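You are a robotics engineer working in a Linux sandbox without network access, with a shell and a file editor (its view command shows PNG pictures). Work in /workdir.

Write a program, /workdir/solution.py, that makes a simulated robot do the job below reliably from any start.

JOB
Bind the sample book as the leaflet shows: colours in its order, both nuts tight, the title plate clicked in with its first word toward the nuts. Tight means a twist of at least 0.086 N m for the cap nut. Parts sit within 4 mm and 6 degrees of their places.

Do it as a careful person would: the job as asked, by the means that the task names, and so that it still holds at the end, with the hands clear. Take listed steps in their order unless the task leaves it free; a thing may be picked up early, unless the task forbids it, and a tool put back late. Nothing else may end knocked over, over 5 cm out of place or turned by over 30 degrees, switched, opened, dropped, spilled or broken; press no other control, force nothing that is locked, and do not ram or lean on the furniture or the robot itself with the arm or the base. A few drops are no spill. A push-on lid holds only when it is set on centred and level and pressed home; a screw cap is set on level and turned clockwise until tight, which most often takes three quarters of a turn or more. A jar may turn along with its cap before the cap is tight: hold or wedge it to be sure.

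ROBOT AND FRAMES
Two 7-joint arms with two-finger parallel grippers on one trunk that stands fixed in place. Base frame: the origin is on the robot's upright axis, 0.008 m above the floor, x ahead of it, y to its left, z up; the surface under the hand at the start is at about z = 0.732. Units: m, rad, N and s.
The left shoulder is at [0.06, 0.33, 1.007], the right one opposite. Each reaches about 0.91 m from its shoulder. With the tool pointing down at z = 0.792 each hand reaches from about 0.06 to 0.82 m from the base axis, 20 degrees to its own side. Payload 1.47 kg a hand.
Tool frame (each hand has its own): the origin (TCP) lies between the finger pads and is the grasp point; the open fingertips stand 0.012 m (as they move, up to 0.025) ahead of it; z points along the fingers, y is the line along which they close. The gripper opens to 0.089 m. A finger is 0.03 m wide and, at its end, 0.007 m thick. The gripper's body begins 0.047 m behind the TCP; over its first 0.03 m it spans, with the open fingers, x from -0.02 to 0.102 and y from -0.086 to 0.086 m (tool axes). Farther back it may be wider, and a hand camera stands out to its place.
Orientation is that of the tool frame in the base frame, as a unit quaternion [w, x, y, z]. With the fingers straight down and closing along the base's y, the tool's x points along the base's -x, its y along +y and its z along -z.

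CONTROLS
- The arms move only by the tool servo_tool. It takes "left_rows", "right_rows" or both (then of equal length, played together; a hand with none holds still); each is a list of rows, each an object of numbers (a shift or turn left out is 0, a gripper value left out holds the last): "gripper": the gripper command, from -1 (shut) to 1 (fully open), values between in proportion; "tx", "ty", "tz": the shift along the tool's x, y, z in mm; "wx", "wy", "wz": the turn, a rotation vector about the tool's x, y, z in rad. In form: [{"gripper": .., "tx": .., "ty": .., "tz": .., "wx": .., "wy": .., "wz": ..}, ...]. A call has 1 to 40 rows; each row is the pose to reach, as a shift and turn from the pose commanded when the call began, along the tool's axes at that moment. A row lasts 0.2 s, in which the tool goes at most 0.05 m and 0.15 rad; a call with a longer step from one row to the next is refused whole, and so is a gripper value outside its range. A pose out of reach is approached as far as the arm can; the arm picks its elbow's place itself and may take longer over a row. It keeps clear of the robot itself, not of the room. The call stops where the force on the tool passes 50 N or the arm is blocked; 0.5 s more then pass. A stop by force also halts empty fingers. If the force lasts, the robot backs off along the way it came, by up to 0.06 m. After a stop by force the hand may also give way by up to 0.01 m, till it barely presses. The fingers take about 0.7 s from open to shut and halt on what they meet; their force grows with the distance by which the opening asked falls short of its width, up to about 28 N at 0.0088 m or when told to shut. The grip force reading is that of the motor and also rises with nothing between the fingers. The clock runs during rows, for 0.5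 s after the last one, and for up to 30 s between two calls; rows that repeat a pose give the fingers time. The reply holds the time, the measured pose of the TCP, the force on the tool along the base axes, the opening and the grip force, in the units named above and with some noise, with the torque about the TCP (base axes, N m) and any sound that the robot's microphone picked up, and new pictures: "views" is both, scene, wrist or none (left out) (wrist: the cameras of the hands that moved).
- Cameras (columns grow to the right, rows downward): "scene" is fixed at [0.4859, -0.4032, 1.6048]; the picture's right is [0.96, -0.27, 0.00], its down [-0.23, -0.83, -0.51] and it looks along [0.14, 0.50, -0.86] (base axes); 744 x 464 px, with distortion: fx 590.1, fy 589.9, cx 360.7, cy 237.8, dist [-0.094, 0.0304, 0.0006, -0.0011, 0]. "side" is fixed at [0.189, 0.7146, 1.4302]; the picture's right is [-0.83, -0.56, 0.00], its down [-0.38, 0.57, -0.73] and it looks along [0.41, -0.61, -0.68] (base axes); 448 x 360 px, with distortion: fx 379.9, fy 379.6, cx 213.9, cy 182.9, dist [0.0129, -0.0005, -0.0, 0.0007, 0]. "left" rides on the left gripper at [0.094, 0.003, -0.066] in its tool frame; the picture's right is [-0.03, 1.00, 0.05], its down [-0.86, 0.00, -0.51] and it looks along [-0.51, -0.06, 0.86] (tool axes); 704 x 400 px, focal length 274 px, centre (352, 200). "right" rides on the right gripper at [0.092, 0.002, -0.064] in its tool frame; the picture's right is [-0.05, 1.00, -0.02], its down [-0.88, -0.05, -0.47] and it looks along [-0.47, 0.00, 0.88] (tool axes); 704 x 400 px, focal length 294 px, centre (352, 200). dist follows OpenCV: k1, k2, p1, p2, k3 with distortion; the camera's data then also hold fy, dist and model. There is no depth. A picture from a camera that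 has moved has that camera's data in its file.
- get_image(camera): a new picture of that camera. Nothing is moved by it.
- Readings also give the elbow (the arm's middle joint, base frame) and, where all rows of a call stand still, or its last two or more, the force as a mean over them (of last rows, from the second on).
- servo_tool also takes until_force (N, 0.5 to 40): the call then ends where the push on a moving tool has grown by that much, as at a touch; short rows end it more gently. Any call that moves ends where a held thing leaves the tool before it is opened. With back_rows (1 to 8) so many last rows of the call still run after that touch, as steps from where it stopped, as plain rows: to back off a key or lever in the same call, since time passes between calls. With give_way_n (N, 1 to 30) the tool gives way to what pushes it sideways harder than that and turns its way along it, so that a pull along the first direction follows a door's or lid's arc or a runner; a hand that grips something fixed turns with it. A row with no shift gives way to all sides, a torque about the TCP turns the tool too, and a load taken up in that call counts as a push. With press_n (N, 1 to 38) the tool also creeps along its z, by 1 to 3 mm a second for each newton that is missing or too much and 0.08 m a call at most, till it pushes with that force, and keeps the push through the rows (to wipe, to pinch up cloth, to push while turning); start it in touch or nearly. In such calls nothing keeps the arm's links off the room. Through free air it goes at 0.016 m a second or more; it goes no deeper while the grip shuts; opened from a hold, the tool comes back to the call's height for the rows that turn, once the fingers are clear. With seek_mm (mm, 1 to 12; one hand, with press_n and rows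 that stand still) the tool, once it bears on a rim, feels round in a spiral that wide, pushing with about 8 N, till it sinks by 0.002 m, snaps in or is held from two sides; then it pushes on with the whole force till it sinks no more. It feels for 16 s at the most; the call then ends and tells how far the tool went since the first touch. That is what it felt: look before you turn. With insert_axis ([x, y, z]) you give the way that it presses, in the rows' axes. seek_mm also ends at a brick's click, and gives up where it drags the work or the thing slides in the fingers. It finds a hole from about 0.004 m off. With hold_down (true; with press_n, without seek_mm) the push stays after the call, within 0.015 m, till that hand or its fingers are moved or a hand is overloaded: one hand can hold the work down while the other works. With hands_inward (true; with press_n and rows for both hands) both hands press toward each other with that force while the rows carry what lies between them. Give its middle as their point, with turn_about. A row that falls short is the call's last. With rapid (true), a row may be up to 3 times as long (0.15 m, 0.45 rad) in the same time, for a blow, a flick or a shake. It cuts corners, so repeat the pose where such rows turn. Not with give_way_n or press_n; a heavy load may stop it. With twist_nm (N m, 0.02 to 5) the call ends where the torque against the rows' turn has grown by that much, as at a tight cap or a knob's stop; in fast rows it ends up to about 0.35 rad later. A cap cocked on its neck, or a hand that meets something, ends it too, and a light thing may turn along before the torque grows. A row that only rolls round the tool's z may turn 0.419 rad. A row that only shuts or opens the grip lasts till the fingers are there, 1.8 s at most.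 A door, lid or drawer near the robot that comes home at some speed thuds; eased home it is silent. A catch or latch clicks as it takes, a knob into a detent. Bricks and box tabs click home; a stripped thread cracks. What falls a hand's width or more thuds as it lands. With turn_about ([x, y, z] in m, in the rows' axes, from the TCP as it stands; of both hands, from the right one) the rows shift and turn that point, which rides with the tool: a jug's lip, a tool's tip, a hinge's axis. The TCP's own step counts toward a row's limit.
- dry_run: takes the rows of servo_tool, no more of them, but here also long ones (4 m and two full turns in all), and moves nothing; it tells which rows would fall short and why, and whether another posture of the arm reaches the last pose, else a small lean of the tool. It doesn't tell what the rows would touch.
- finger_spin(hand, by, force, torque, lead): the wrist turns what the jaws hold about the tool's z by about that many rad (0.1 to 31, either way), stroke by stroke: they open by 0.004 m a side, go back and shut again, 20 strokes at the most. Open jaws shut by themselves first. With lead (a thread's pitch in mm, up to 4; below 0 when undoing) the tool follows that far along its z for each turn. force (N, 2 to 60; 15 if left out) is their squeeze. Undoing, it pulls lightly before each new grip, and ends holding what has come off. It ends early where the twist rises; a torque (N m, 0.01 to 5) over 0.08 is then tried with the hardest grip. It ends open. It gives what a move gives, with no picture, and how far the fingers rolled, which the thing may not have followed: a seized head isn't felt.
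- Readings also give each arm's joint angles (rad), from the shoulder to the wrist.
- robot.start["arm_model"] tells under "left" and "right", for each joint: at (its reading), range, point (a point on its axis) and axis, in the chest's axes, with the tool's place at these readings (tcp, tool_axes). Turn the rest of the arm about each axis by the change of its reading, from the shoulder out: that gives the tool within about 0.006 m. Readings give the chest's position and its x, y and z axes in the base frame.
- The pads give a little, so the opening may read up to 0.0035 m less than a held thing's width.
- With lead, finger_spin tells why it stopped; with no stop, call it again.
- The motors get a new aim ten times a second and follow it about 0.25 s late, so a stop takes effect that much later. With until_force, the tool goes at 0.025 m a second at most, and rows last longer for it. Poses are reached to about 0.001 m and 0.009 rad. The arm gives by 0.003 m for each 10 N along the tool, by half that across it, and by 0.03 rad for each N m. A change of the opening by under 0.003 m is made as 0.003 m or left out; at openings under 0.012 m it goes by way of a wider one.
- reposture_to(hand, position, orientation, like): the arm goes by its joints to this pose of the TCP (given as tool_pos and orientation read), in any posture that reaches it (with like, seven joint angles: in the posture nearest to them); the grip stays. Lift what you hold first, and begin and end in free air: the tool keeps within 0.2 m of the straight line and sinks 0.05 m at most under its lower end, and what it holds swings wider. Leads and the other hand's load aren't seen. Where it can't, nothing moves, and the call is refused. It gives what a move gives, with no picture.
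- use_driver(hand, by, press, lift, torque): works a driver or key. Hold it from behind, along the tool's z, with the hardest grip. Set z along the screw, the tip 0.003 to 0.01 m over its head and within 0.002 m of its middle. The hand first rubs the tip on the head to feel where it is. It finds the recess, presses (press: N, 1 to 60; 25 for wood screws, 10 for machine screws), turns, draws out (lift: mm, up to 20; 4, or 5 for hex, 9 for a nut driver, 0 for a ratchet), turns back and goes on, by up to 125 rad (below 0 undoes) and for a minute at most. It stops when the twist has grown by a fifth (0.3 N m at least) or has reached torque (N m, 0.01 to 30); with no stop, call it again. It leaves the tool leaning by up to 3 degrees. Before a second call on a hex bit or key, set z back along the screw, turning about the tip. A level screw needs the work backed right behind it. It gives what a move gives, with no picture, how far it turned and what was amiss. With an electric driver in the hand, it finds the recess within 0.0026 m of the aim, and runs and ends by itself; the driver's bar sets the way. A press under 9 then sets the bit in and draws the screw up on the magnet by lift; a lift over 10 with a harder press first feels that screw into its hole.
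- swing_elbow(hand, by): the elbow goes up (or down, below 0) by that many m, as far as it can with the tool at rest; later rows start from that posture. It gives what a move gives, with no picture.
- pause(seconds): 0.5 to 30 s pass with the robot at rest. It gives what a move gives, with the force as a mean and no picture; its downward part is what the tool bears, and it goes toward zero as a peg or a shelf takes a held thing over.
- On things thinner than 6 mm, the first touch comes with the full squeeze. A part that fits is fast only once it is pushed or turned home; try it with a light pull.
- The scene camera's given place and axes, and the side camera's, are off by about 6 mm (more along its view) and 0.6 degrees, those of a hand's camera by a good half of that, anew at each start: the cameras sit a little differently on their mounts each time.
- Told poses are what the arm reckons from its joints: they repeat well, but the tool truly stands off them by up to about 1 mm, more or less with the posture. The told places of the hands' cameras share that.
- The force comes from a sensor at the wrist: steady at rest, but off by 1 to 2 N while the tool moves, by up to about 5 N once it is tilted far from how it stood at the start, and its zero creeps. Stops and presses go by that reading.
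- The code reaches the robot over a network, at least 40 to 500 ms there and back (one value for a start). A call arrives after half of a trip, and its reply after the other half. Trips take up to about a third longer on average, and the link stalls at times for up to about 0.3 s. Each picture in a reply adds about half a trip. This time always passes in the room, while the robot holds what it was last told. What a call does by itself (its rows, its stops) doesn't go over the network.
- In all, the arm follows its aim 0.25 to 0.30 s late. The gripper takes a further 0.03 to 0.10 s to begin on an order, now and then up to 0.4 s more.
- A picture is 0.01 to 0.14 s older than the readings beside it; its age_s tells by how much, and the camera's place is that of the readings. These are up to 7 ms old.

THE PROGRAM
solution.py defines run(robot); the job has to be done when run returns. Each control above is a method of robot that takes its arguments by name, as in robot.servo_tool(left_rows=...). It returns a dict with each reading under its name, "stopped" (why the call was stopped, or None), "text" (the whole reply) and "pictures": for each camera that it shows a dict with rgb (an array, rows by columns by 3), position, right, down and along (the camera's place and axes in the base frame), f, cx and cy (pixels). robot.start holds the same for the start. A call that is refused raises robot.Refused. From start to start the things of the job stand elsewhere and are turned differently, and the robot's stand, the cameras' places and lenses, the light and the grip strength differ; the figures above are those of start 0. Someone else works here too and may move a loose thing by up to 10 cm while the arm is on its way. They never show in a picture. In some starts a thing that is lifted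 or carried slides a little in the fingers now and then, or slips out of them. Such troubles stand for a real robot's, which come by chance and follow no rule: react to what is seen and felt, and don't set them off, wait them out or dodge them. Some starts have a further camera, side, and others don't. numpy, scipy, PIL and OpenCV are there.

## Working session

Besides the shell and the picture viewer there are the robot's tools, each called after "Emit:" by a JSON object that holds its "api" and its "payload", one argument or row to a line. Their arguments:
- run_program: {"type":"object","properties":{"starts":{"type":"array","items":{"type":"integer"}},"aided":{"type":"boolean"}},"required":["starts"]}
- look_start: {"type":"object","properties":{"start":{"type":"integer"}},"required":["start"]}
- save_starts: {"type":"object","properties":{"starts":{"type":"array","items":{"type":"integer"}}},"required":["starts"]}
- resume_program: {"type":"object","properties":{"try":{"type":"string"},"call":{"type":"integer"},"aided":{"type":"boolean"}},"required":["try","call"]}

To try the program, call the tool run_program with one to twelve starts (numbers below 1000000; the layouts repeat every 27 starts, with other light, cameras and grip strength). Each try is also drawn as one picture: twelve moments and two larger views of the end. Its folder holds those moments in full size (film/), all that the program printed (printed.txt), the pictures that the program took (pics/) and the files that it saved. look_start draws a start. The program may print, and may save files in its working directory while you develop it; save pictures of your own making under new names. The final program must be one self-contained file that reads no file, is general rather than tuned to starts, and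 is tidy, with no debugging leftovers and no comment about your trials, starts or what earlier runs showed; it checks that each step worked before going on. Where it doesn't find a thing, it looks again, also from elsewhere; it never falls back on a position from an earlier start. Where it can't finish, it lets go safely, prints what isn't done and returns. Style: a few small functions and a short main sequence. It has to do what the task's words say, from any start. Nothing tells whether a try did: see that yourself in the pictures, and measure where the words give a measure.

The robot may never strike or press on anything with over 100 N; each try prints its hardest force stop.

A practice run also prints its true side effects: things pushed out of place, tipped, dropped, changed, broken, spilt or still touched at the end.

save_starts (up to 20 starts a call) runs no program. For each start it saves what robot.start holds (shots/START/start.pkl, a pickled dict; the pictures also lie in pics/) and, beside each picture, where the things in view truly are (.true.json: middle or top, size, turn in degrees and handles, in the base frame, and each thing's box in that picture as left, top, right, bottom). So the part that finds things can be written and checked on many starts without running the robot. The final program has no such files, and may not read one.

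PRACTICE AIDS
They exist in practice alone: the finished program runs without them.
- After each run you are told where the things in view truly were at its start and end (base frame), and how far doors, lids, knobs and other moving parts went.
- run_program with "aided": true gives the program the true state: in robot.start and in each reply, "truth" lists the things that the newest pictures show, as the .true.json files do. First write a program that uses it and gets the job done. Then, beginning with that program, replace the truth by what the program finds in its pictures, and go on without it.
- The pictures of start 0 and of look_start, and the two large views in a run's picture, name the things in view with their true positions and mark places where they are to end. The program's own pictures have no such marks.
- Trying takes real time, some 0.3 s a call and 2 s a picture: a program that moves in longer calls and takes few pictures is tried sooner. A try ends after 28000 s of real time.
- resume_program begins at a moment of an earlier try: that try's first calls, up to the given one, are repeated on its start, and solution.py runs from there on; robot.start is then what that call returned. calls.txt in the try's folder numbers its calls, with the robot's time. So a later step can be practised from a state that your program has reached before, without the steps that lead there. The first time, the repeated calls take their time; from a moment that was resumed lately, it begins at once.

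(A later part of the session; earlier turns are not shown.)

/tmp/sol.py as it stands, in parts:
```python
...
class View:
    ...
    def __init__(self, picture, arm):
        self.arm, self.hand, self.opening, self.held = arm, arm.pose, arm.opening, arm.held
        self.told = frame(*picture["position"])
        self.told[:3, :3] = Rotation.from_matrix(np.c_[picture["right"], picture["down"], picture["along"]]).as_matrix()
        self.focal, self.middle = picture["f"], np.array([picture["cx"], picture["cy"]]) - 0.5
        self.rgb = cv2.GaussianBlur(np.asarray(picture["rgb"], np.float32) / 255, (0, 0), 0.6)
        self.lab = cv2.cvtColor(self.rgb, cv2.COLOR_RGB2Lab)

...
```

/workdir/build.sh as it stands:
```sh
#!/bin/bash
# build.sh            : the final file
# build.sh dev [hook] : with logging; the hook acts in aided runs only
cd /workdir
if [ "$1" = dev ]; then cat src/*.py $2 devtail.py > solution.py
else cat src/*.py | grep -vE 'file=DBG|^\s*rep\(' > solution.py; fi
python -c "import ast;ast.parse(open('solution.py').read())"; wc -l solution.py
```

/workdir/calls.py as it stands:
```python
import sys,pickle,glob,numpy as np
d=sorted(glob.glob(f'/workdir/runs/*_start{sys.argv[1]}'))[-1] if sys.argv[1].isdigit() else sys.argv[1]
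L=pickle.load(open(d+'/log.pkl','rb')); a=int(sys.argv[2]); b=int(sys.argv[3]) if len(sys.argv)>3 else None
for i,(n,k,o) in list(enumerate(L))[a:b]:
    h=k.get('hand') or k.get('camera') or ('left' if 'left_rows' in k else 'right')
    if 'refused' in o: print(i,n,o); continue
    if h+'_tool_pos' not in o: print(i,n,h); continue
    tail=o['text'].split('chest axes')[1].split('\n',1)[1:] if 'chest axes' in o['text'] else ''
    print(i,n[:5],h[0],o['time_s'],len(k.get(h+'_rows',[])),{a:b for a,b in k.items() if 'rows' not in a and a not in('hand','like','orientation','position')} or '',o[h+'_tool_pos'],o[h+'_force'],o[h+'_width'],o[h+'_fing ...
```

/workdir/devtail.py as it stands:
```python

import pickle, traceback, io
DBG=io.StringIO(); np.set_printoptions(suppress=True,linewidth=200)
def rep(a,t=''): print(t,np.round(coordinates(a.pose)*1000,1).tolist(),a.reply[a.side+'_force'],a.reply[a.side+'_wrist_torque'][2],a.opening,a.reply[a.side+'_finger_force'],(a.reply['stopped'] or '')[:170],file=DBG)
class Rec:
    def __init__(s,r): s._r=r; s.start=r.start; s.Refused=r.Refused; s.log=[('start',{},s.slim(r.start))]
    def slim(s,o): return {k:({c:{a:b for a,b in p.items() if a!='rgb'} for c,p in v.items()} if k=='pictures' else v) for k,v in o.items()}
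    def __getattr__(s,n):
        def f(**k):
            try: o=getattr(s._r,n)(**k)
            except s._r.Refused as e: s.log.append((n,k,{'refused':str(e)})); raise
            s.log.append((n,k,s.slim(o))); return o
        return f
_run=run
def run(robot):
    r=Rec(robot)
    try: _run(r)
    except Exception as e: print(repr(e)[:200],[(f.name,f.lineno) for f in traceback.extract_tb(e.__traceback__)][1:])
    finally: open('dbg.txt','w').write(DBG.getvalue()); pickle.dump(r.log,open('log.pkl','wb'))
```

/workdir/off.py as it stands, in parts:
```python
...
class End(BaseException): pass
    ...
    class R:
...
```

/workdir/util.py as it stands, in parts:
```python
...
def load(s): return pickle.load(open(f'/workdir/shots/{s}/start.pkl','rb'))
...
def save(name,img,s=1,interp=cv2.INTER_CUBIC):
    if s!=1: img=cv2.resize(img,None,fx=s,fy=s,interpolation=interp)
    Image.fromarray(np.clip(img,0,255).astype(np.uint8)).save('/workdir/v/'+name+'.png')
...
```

```bash
cd /workdir; ls runs/050_start203 runs/050_start203/pics | head -20; tail -5 runs/050_start203/calls.txt | cut -c1-400; cat c.sh; cat lastpics.py; cat off.py; cat fd.py
```

```text
runs/050_start203:
calls.txt
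film
film.png
pics
printed.txt
solution.py

runs/050_start203/pics:
000_left.json
000_left.png
000_right.json
000_right.png
000_scene.json
000_scene.png
000_side.json
000_side.png
005_left.json
005_left.png
012_left.json
713 1646.8 s servo_tool
714 1649.1 s servo_tool
715 1650.6 s servo_tool
716 1651.8 s servo_tool
717 1653.9 s servo_tool
#!/bin/bash
python /workdir/calls.py $1 $2 $3 ${4:-0} | sed -E 's/stopped in row ([0-9]+) \((left|right) hand\): the held thing.*/LEFT@\1/; s/stopped in row ([0-9]+).*force.*/F@\1/; s/servo//; s/.until_force.://' | tr -s ' ' | cut -c1-130
# python lastpics.py RUN : crops of the last two pictures of each finished start
from off import *
ims=[]
for d in sorted(glob.glob(f'runs/{int(sys.argv[1]):03d}_*')):
    if 'is bound' not in open(d+'/printed.txt').read(): continue
    fs=sorted(glob.glob(d+'/pics/*right.png'),key=lambda f:int(f.split('/')[-1].split('_')[0]))
    for f in fs[-1:]:
        im=np.array(Image.open(f).convert('RGB'))[:, :][0:400,200:704].copy()
        cv2.putText(im,d.split('start')[-1],(5,20),0,0.7,(255,0,0),2); ims.append(cv2.resize(im,None,fx=0.75,fy=0.75,interpolation=cv2.INTER_AREA))
save('a',tile(ims,4))
# offline helpers
import glob, pickle, types, numpy as np, cv2, sys, time
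from PIL import Image
import util
from util import save, grid as tile, truth
def module(*extra):
    src=''.join(open(f).read() for f in sorted(glob.glob('/workdir/src/*.py'))+list(extra))
    open('/tmp/sol.py','w').write(src); sys.path.insert(0,'/tmp'); import sol; return sol
def folder(run,start): return glob.glob(f'/workdir/runs/{run:03d}_start{start}')[0] if run is not None else sorted(glob.glob(f'/workdir/runs/*_start{start}'))[-1]
def log(d):
    L=pickle.load(open(d+'/log.pkl','rb'))
    files=sorted([f for f in glob.glob(d+'/pics/*.png') if int(f.split('/')[-1].split('_')[0])>0],key=lambda f:int(f.split('/')[-1].split('_')[0])); k=0
    files=files[len(files)-sum(len(o.get('pictures',{})) for n,a,o in L[1:]):]
    for n,a,o in L[1:]:
        for c,p in o.get('pictures',{}).items():
            assert c in files[k]; p['file']=files[k]; k+=1
    return L
def views(S,d,which=None):
    L=log(d); r=types.SimpleNamespace(start=L[0][2]); arms={s:S.Arm(r,s) for s in ('left','right')}; out=[]
    for n,a,o in L[1:]:
        if 'left_tool_pos' in o:
            for A in arms.values(): A.reply=o
        for c,p in o.get('pictures',{}).items():
            out.append(S.View(dict(p,rgb=np.array(Image.open(p['file']).convert('RGB'))),arms[c]) if which is None or len(out) in which else None)
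    return out
def img(v): return (v.rgb*255).astype(np.uint8)
SURV=[(8,0),(8,1)]+[(9,s) for s in (2,8,10,12,14,17,24,25)]
def facts(s):
    b=[t for t in truth(s%27) if t['name']=='back cover'][0]; return b['foot_top_z'][0],b['size'][0]/0.127
def over(S,v,parts,k=1.0,im=None,text=True):
    im=cv2.resize(img(v),None,fx=k,fy=k,interpolation=cv2.INTER_CUBIC) if im is None else im
    for p in parts:
        P=S.visible_edges(v,p)[0]
        if not len(P): continue
        u=(S.projected(v,p,P)[0]+0.5)*k-0.5
        for q in np.round(u).astype(int): cv2.circle(im,tuple(q.tolist()),1 if k>1.5 else 0,(0,255,255) if p.quality>0.5 else (255,0,255),-1)
        if text: cv2.putText(im,'%s %.2f'%(p.kind[:2],p.quality),tuple((u.mean(0)-[25,0]).astype(int).tolist()),0,0.45,(255,0,0),1)
    return im
def zoom(S,v,parts,size=390,pad=10,text=''):
    U=[S.projected(v,p,P)[0] for p in parts for P in [S.visible_edges(v,p)[0]] if len(P)]
    if not U: return np.zeros((size,size,3),np.uint8)
    u=np.vstack(U); lo=u.min(0)-pad; hi=u.max(0)+pad; s=size/(hi-lo).max(); lo=(lo+hi)/2-size/s/2
    im=cv2.warpAffine(img(v),np.array([[s,0,-lo[0]*s],[0,s,-lo[1]*s]]),(size,size),flags=cv2.INTER_CUBIC)
    for k,u in enumerate(U):
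        for q in np.round((u-lo)*s).astype(int): cv2.circle(im,tuple(q.tolist()),1,[(0,255,255),(255,0,255)][k%2],-1)
    cv2.putText(im,text+' '+' '.join('%.2f'%p.quality for p in parts),(3,14),0,0.5,(255,0,0),1)
    return im
class End(BaseException): pass
def replay(d,src=None,hook=None):
    """runs the run's own program (or src) on its log; returns module, list of (caller, call no, views, guess, result)"""
    import importlib.util, io
    L=log(d); spec=importlib.util.spec_from_file_location('rp',src or d+'/solution.py'); S=importlib.util.module_from_spec(spec); sys.modules['rp']=S; spec.loader.exec_module(S)
    class R:
        start=L[0][2]; i=0; log=property(lambda s:[0]*(s.i+1))
        class Refused(Exception): pass
        def __getattr__(s,n):
            def f(**k):
                s.i+=1
                if s.i>=len(L) or L[s.i][0]!=n: print('replay ends at',s.i,'of',len(L)); raise End
                o=L[s.i][2]
                if 'refused' in o: raise s.Refused(o['refused'])
                return dict(o,pictures={c:dict(p,rgb=np.array(Image.open(p['file']).convert('RGB'))) for c,p in o.get('pictures',{}).items()})
            return f
    r=R(); F=[]; fit=S.fit; look=S.Arm.look; S.V={}
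    def fit2(views,part,*a,**k):
        o=fit(views,part,*a,**k); f=sys._getframe(1); names=[]
        while f and len(names)<5: names.append(f.f_code.co_name); f=f.f_back
        F.append((' '.join(names),r.i,views,S.replace(part),S.replace(o))); return o
    def look2(a): v=look(a); S.V[r.i]=v; return v
    S.fit=fit2; S.Arm.look=look2; S.DBG=io.StringIO()
    if hook: hook(S)
    try: getattr(S,'_run',S.run)(r)
    except End: pass
    except S.Trouble as e: print('trouble',e)
    S.fit=fit
    return S,F
from off import *
import io,re
S=module(); S.DBG=io.StringIO(); np.set_printoptions(suppress=True,linewidth=200)
def setup(d,call):
    L=log(d); r=types.SimpleNamespace(start=L[0][2]); side=list(L[call][2]['pictures'])[0]; A=S.Arm(r,side)
    A.reply=[o for n,a,o in L[:call] if side+'_rows' in a][-1]
    c=[l for l in open(d+'/dbg.txt') if l.startswith('calib '+side)][-1]; m=re.match(r'calib \w+ (\S+) \[(.*?)\] (\S+)',c)
    A.table=float(m.group(1)); A.camera_error=S.frame(*np.array(m.group(2).split(),float)/1000); p=L[call][2]['pictures'][side]
    return S.View(dict(p,rgb=np.array(Image.open(p['file']).convert('RGB'))),A),float(m.group(3))/1000
if __name__=='__main__':
  ims=[]
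  for s,call,b in ((2,99,(.3901,-.0196,1.5664)),(3,109,(.3909,-.0202,1.5725)),(8,109,(.3904,-.0208,1.5758))):
    v,u=setup(f'runs/047_start{s}',call); book=S.frame(b[0],b[1],v.arm.table,b[2])
    for plane in (S.raised(book,3.3*u),book@S.frame(z=51.8*u,pitch=np.arcsin(48.5/114.5))):
        w=v.within(plane); P=S.flat_parts(w,[S.Part(n,np.eye(4),u) for n in('leaf','front cover')],0.3); P=[p for p in P if abs(p.middle[1])<0.1 and p.middle[0]<.12]
        print(s,[(p.kind,np.round(S.coordinates(p.pose)*1000).tolist(),round(float(p.quality),2),np.round(p.colour,2).tolist()) for p in P])
        ims.append(zoom(S,w,P))
  save('a',tile(ims,3))
```

```bash
cd /workdir && cat > pl.py <<'E'
# python pl.py dir from to [step] : pictures by index (negative from the end)
from off import *
d=sys.argv[1]; fs=sorted(glob.glob(d+'/pics/*.png'),key=lambda f:int(f.split('/')[-1].split('_')[0]))
a=int(sys.argv[2]); b=int(sys.argv[3]) or None; st=int(sys.argv[4]) if len(sys.argv)>4 else 1
ims=[]
for f in fs[a:b:st]:
    im=np.array(Image.open(f).convert('RGB')).copy(); cv2.putText(im,f.split('/')[-1],(5,25),0,0.9,(255,0,0),2); ims.append(cv2.resize(im,None,fx=.5,fy=.5,interpolation=cv2.INTER_AREA))
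save('a',tile(ims,4))
E
python pl.py runs/050_start203 -20 0
```

```text
(no output)
```

View /workdir/v/a.png

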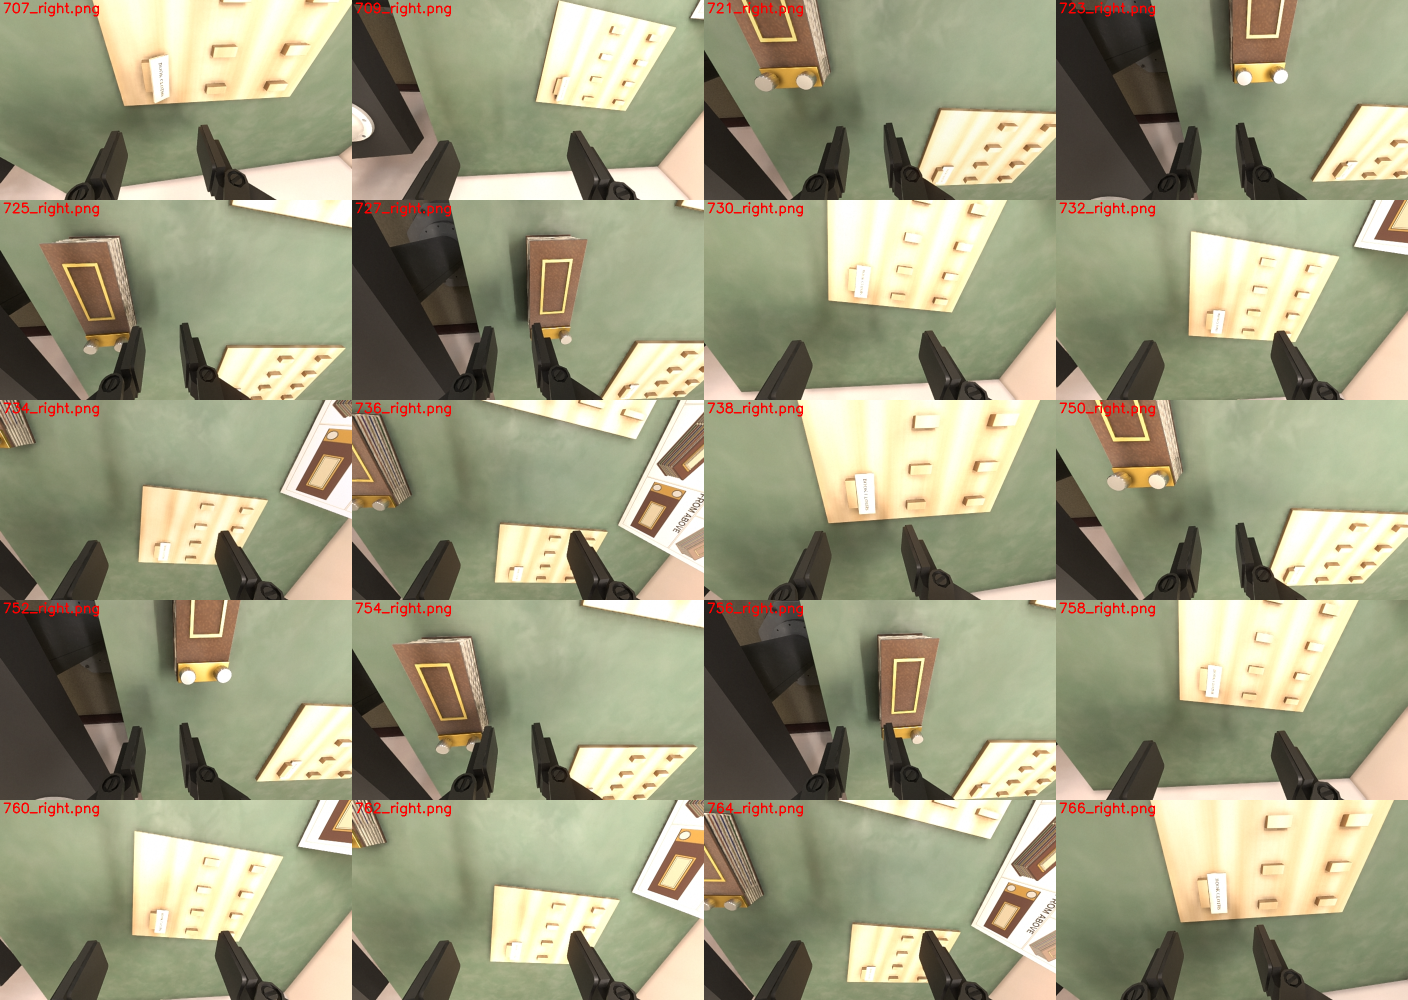

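```bash
cd /workdir && python pl.py runs/050_start203 -36 -20
```

```text
(no output)
```

View /workdir/v/a.png

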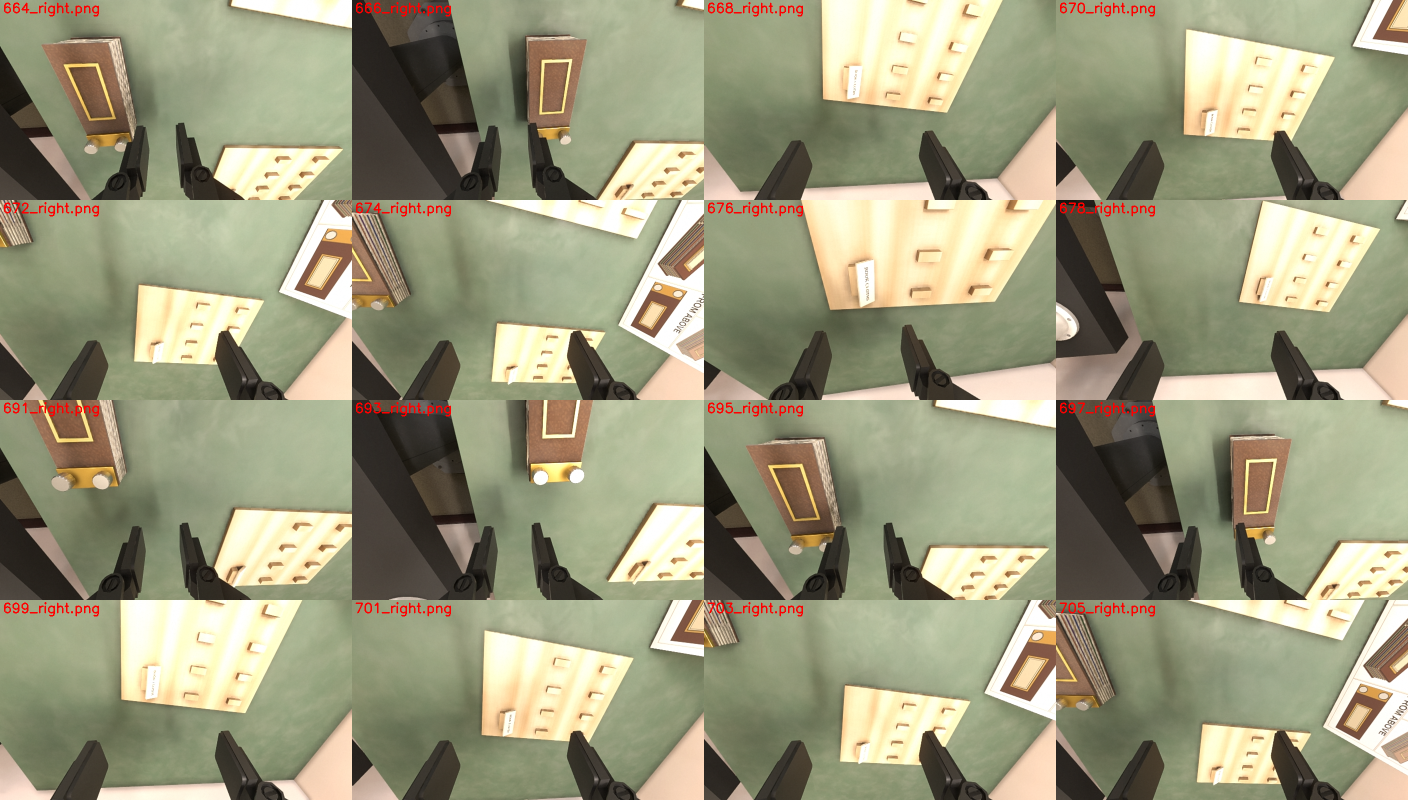

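```bash
cd /workdir && cat runs/050_start203/pics/676_right.json | head -30; cat > trace.py <<'E'
# python trace.py dir x y z [half] [max] : crops of one place through the run
from off import *
import json
d=sys.argv[1]; P=np.array(sys.argv[2:5],float); h=float(sys.argv[5]) if len(sys.argv)>5 else 0.06; M=int(sys.argv[6]) if len(sys.argv)>6 else 40
lo,hi=(int(sys.argv[7]),int(sys.argv[8])) if len(sys.argv)>8 else (0,9999)
fs=sorted(glob.glob(d+'/pics/*.png'),key=lambda f:int(f.split('/')[-1].split('_')[0])); ims=[]
for f in fs:
    if not lo<=int(f.split('/')[-1].split('_')[0])<=hi: continue
    j=json.load(open(f[:-3]+'json')); R=np.array([j['right'],j['down'],j['along']]); fl=j.get('f',j.get('fx'))
    q=R@(P-j['position'])
    im=np.array(Image.open(f).convert('RGB'))
    if q[2]<0.02: continue
    u=fl*q[:2]/q[2]+[j['cx'],j['cy']]
    if not (5<u[0]<im.shape[1]-5 and 5<u[1]<im.shape[0]-5): continue
    g=np.linspace(h,-h,170); X,Y=np.meshgrid(g,g,indexing='ij'); Q=(np.dstack([X,Y,0*X])+P-j['position'])@R.T
    U=np.float32(fl*Q[...,:2]/Q[...,2:]+[j['cx'],j['cy']]); c=cv2.remap(im,U,None,cv2.INTER_CUBIC)
    cv2.putText(c,f.split('/')[-1][:5],(2,14),0,0.5,(255,0,0),1); ims.append(c)
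print(len(ims)); ims=[ims[i] for i in sorted(set(np.linspace(0,len(ims)-1,M).astype(int)))]
save('a',tile(ims,8))
E
python trace.py runs/050_start203 0.55 -0.30 0.755 0.08 40
```

```text
{"position": [0.5973, -0.1898, 0.9102], "right": [0.9801, -0.1801, 0.0833], "down": [-0.1938, -0.7768, 0.5993], "along": [-0.0431, -0.6035, -0.7962], "f": 282.6, "cx": 352.0, "cy": 200.0, "age_s": 0.049}107
```

View /workdir/v/a.png

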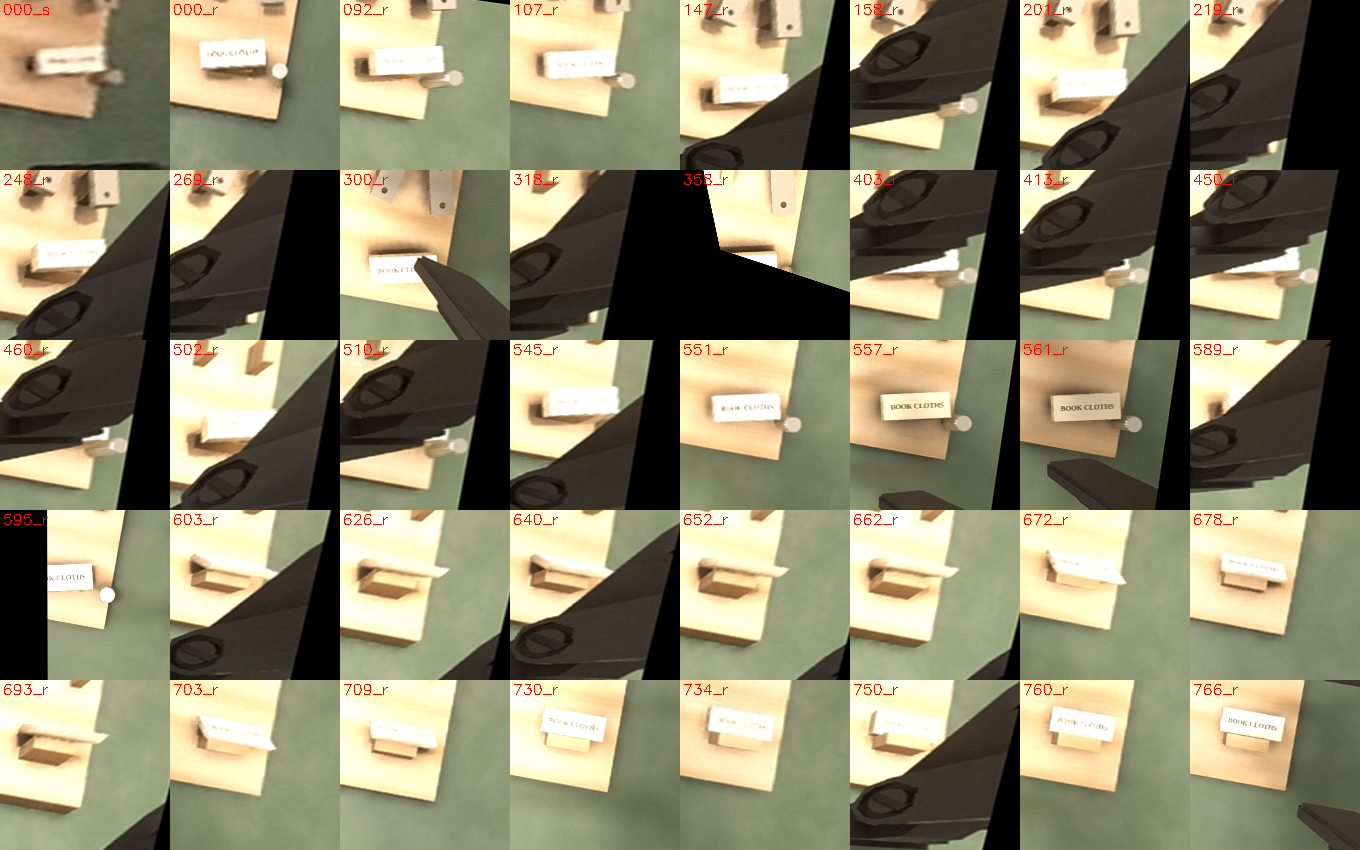

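```bash
cd /workdir && python pl.py runs/050_start209 -36 -12
```

```text
(no output)
```

View /workdir/v/a.png

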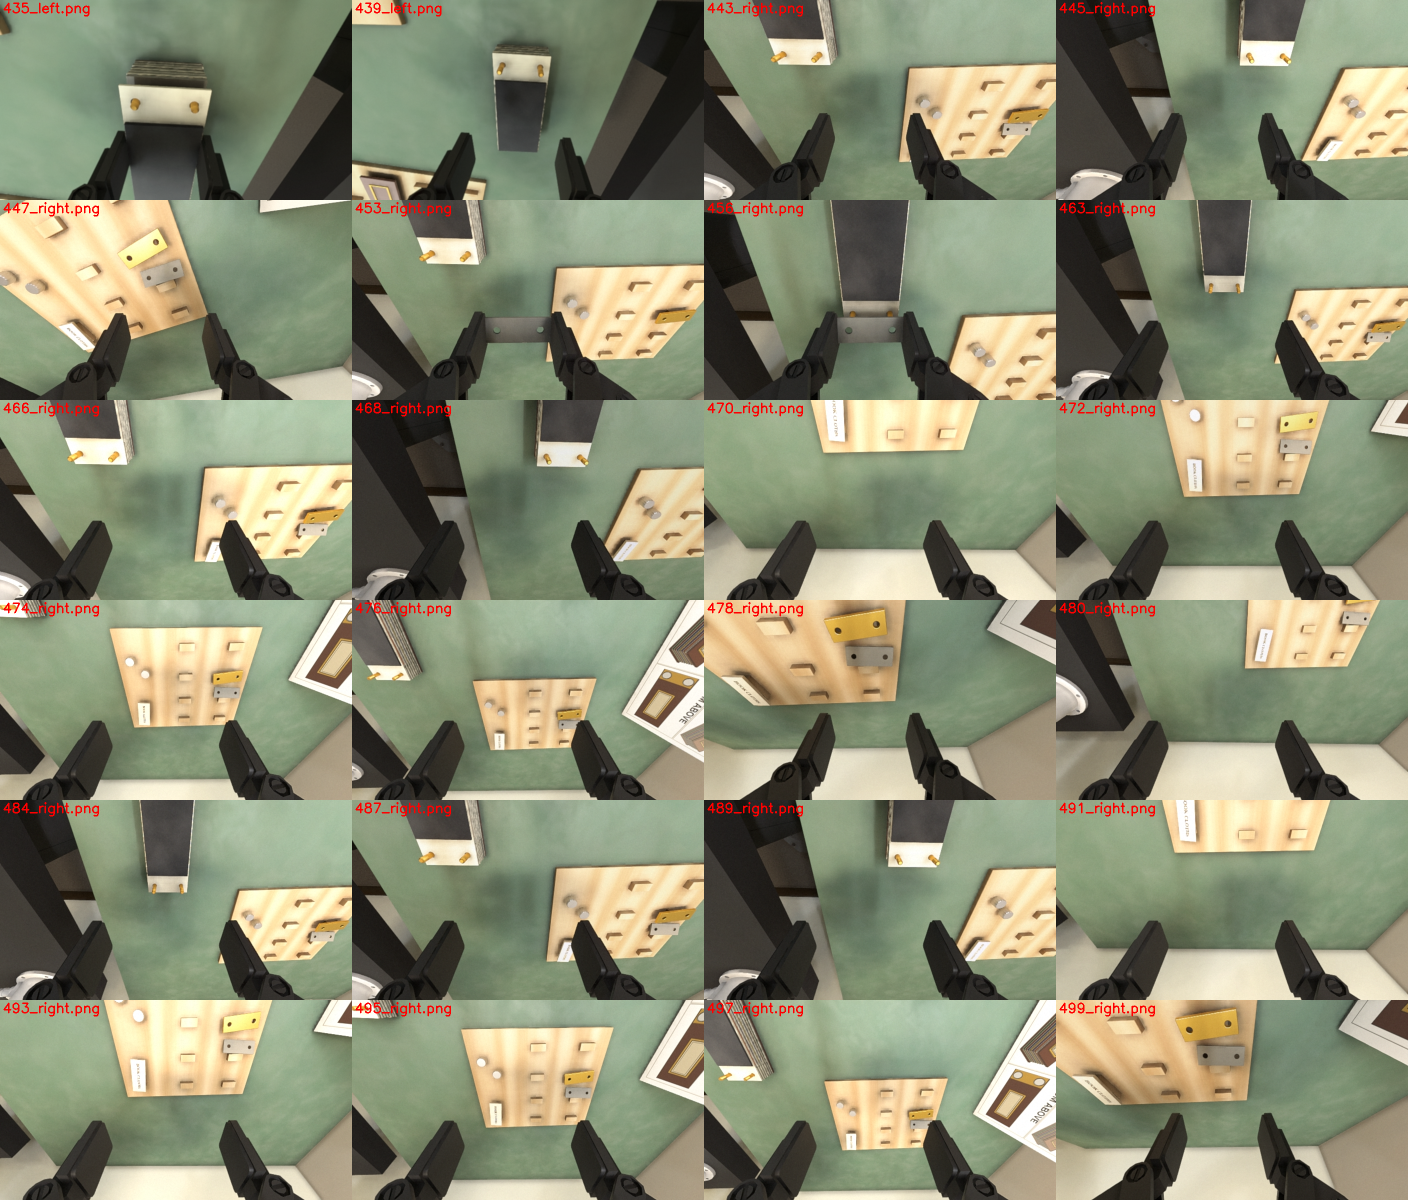

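```bash
cd /workdir && ls runs/050_start213/pics/*.png | sed 's/.*\///; s/_.*//' | tail -110 | tr '\n' ' '; grep -n finger_spin runs/050_start213/calls.txt | head
```

```text
508 518 520 523 525 527 529 531 533 535 541 547 553 566 569 571 573 575 577 594 596 599 601 603 605 607 609 611 613 615 617 619 621 623 625 627 629 631 633 635 637 639 641 645 647 649 651 653 655 657 659 661 663 665 667 669 671 673 675 677 679 681 683 685 687 689 692 694 696 698 700 703 705 707 709 711 713 715 717 719 721 723 725 727 729 731 733 735 737 740 742 744 746 748 750 752 754 757 759 761 763 765 767 769 771 773 775 777 779 781 505:505 919.1 s finger_spin
506:506 979.4 s finger_spin
507:507 1015.9 s finger_spin
```

View /workdir/runs/050_start213/film.png

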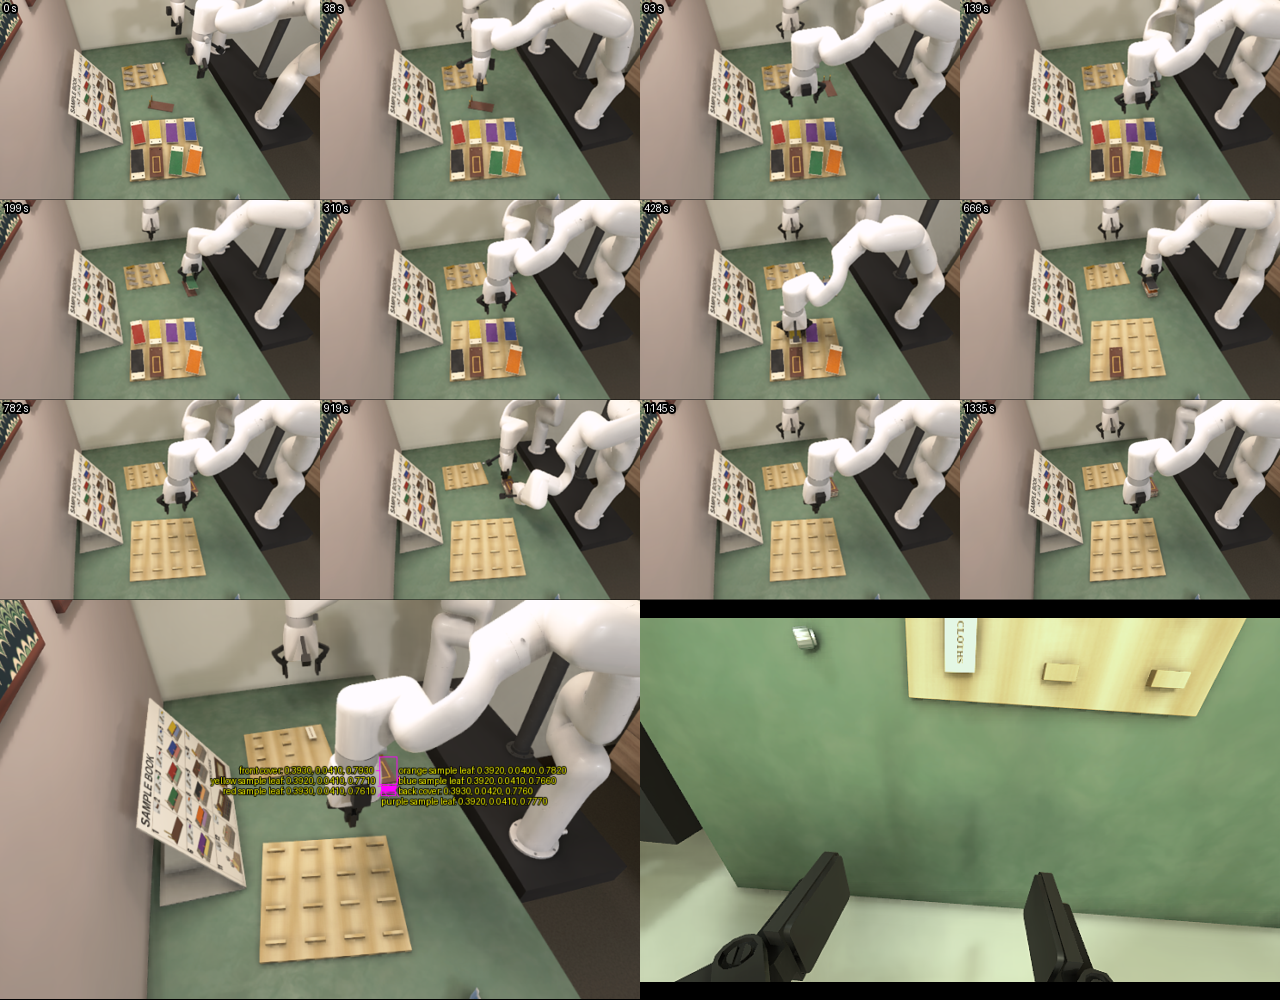

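```bash
cd /workdir && python pl.py runs/050_start213 -97 -73
```

```text
(no output)
```

View /workdir/v/a.png

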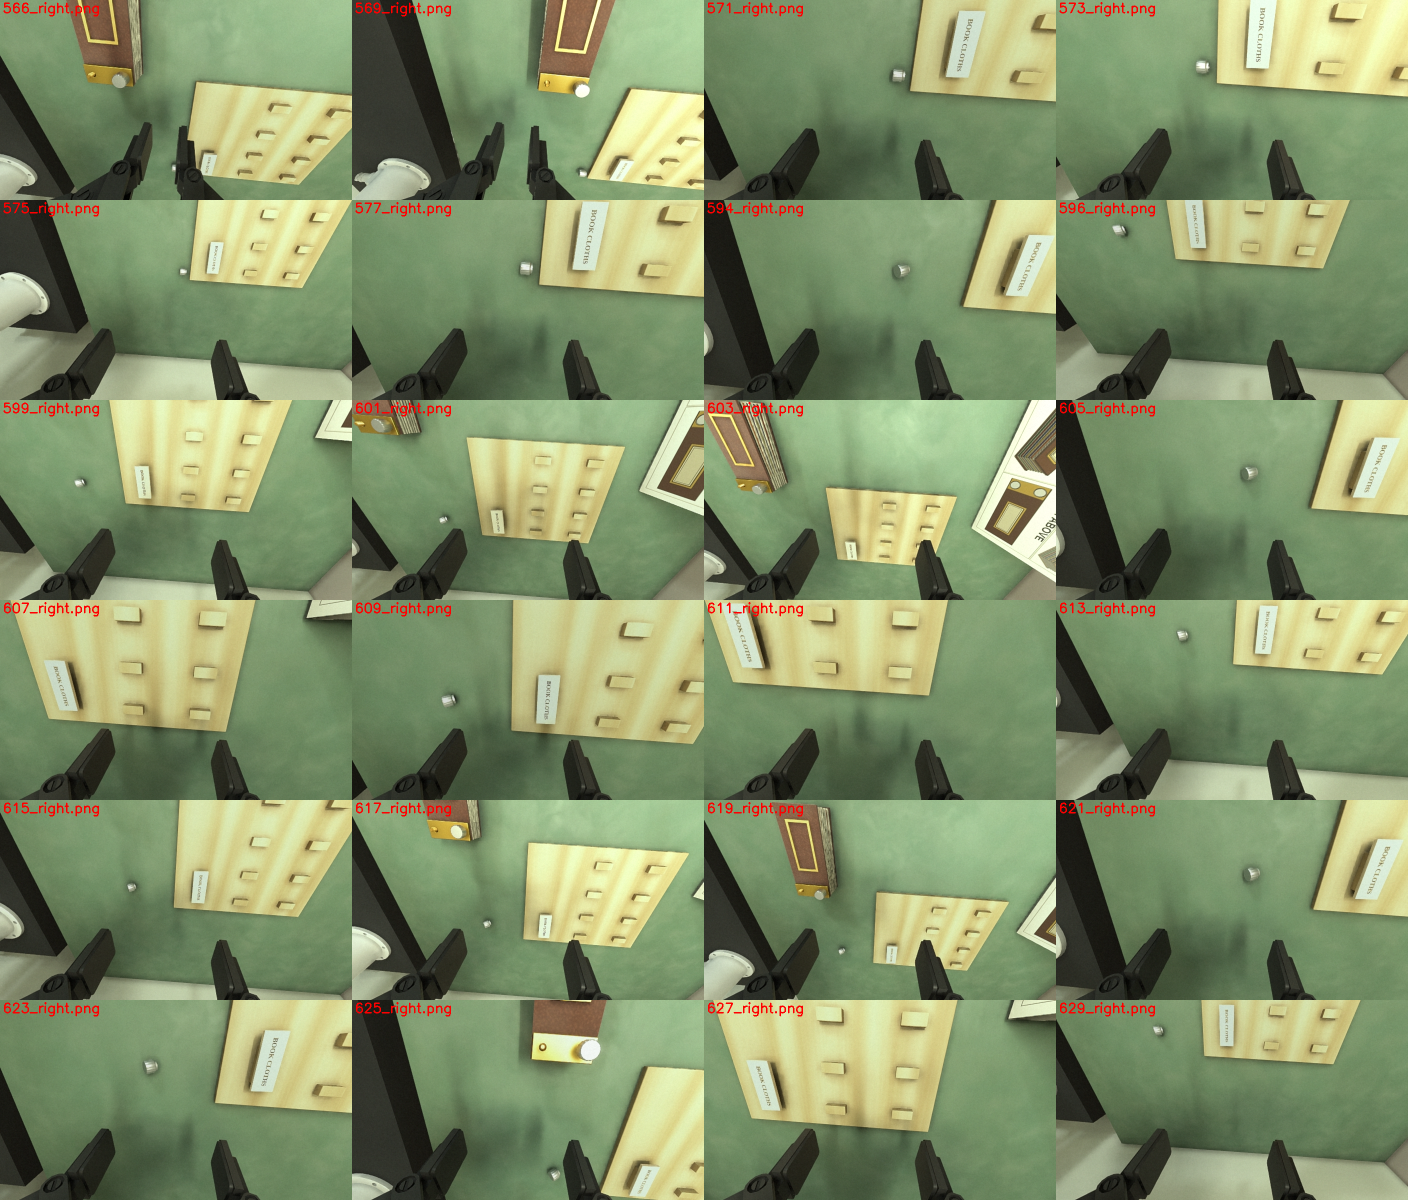

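```bash
cd /workdir && ./build.sh dev && df -h /workdir | tail -1
```

```text
1425 solution.py
/dev/vda        252G  6.4G   75G   8% /
```

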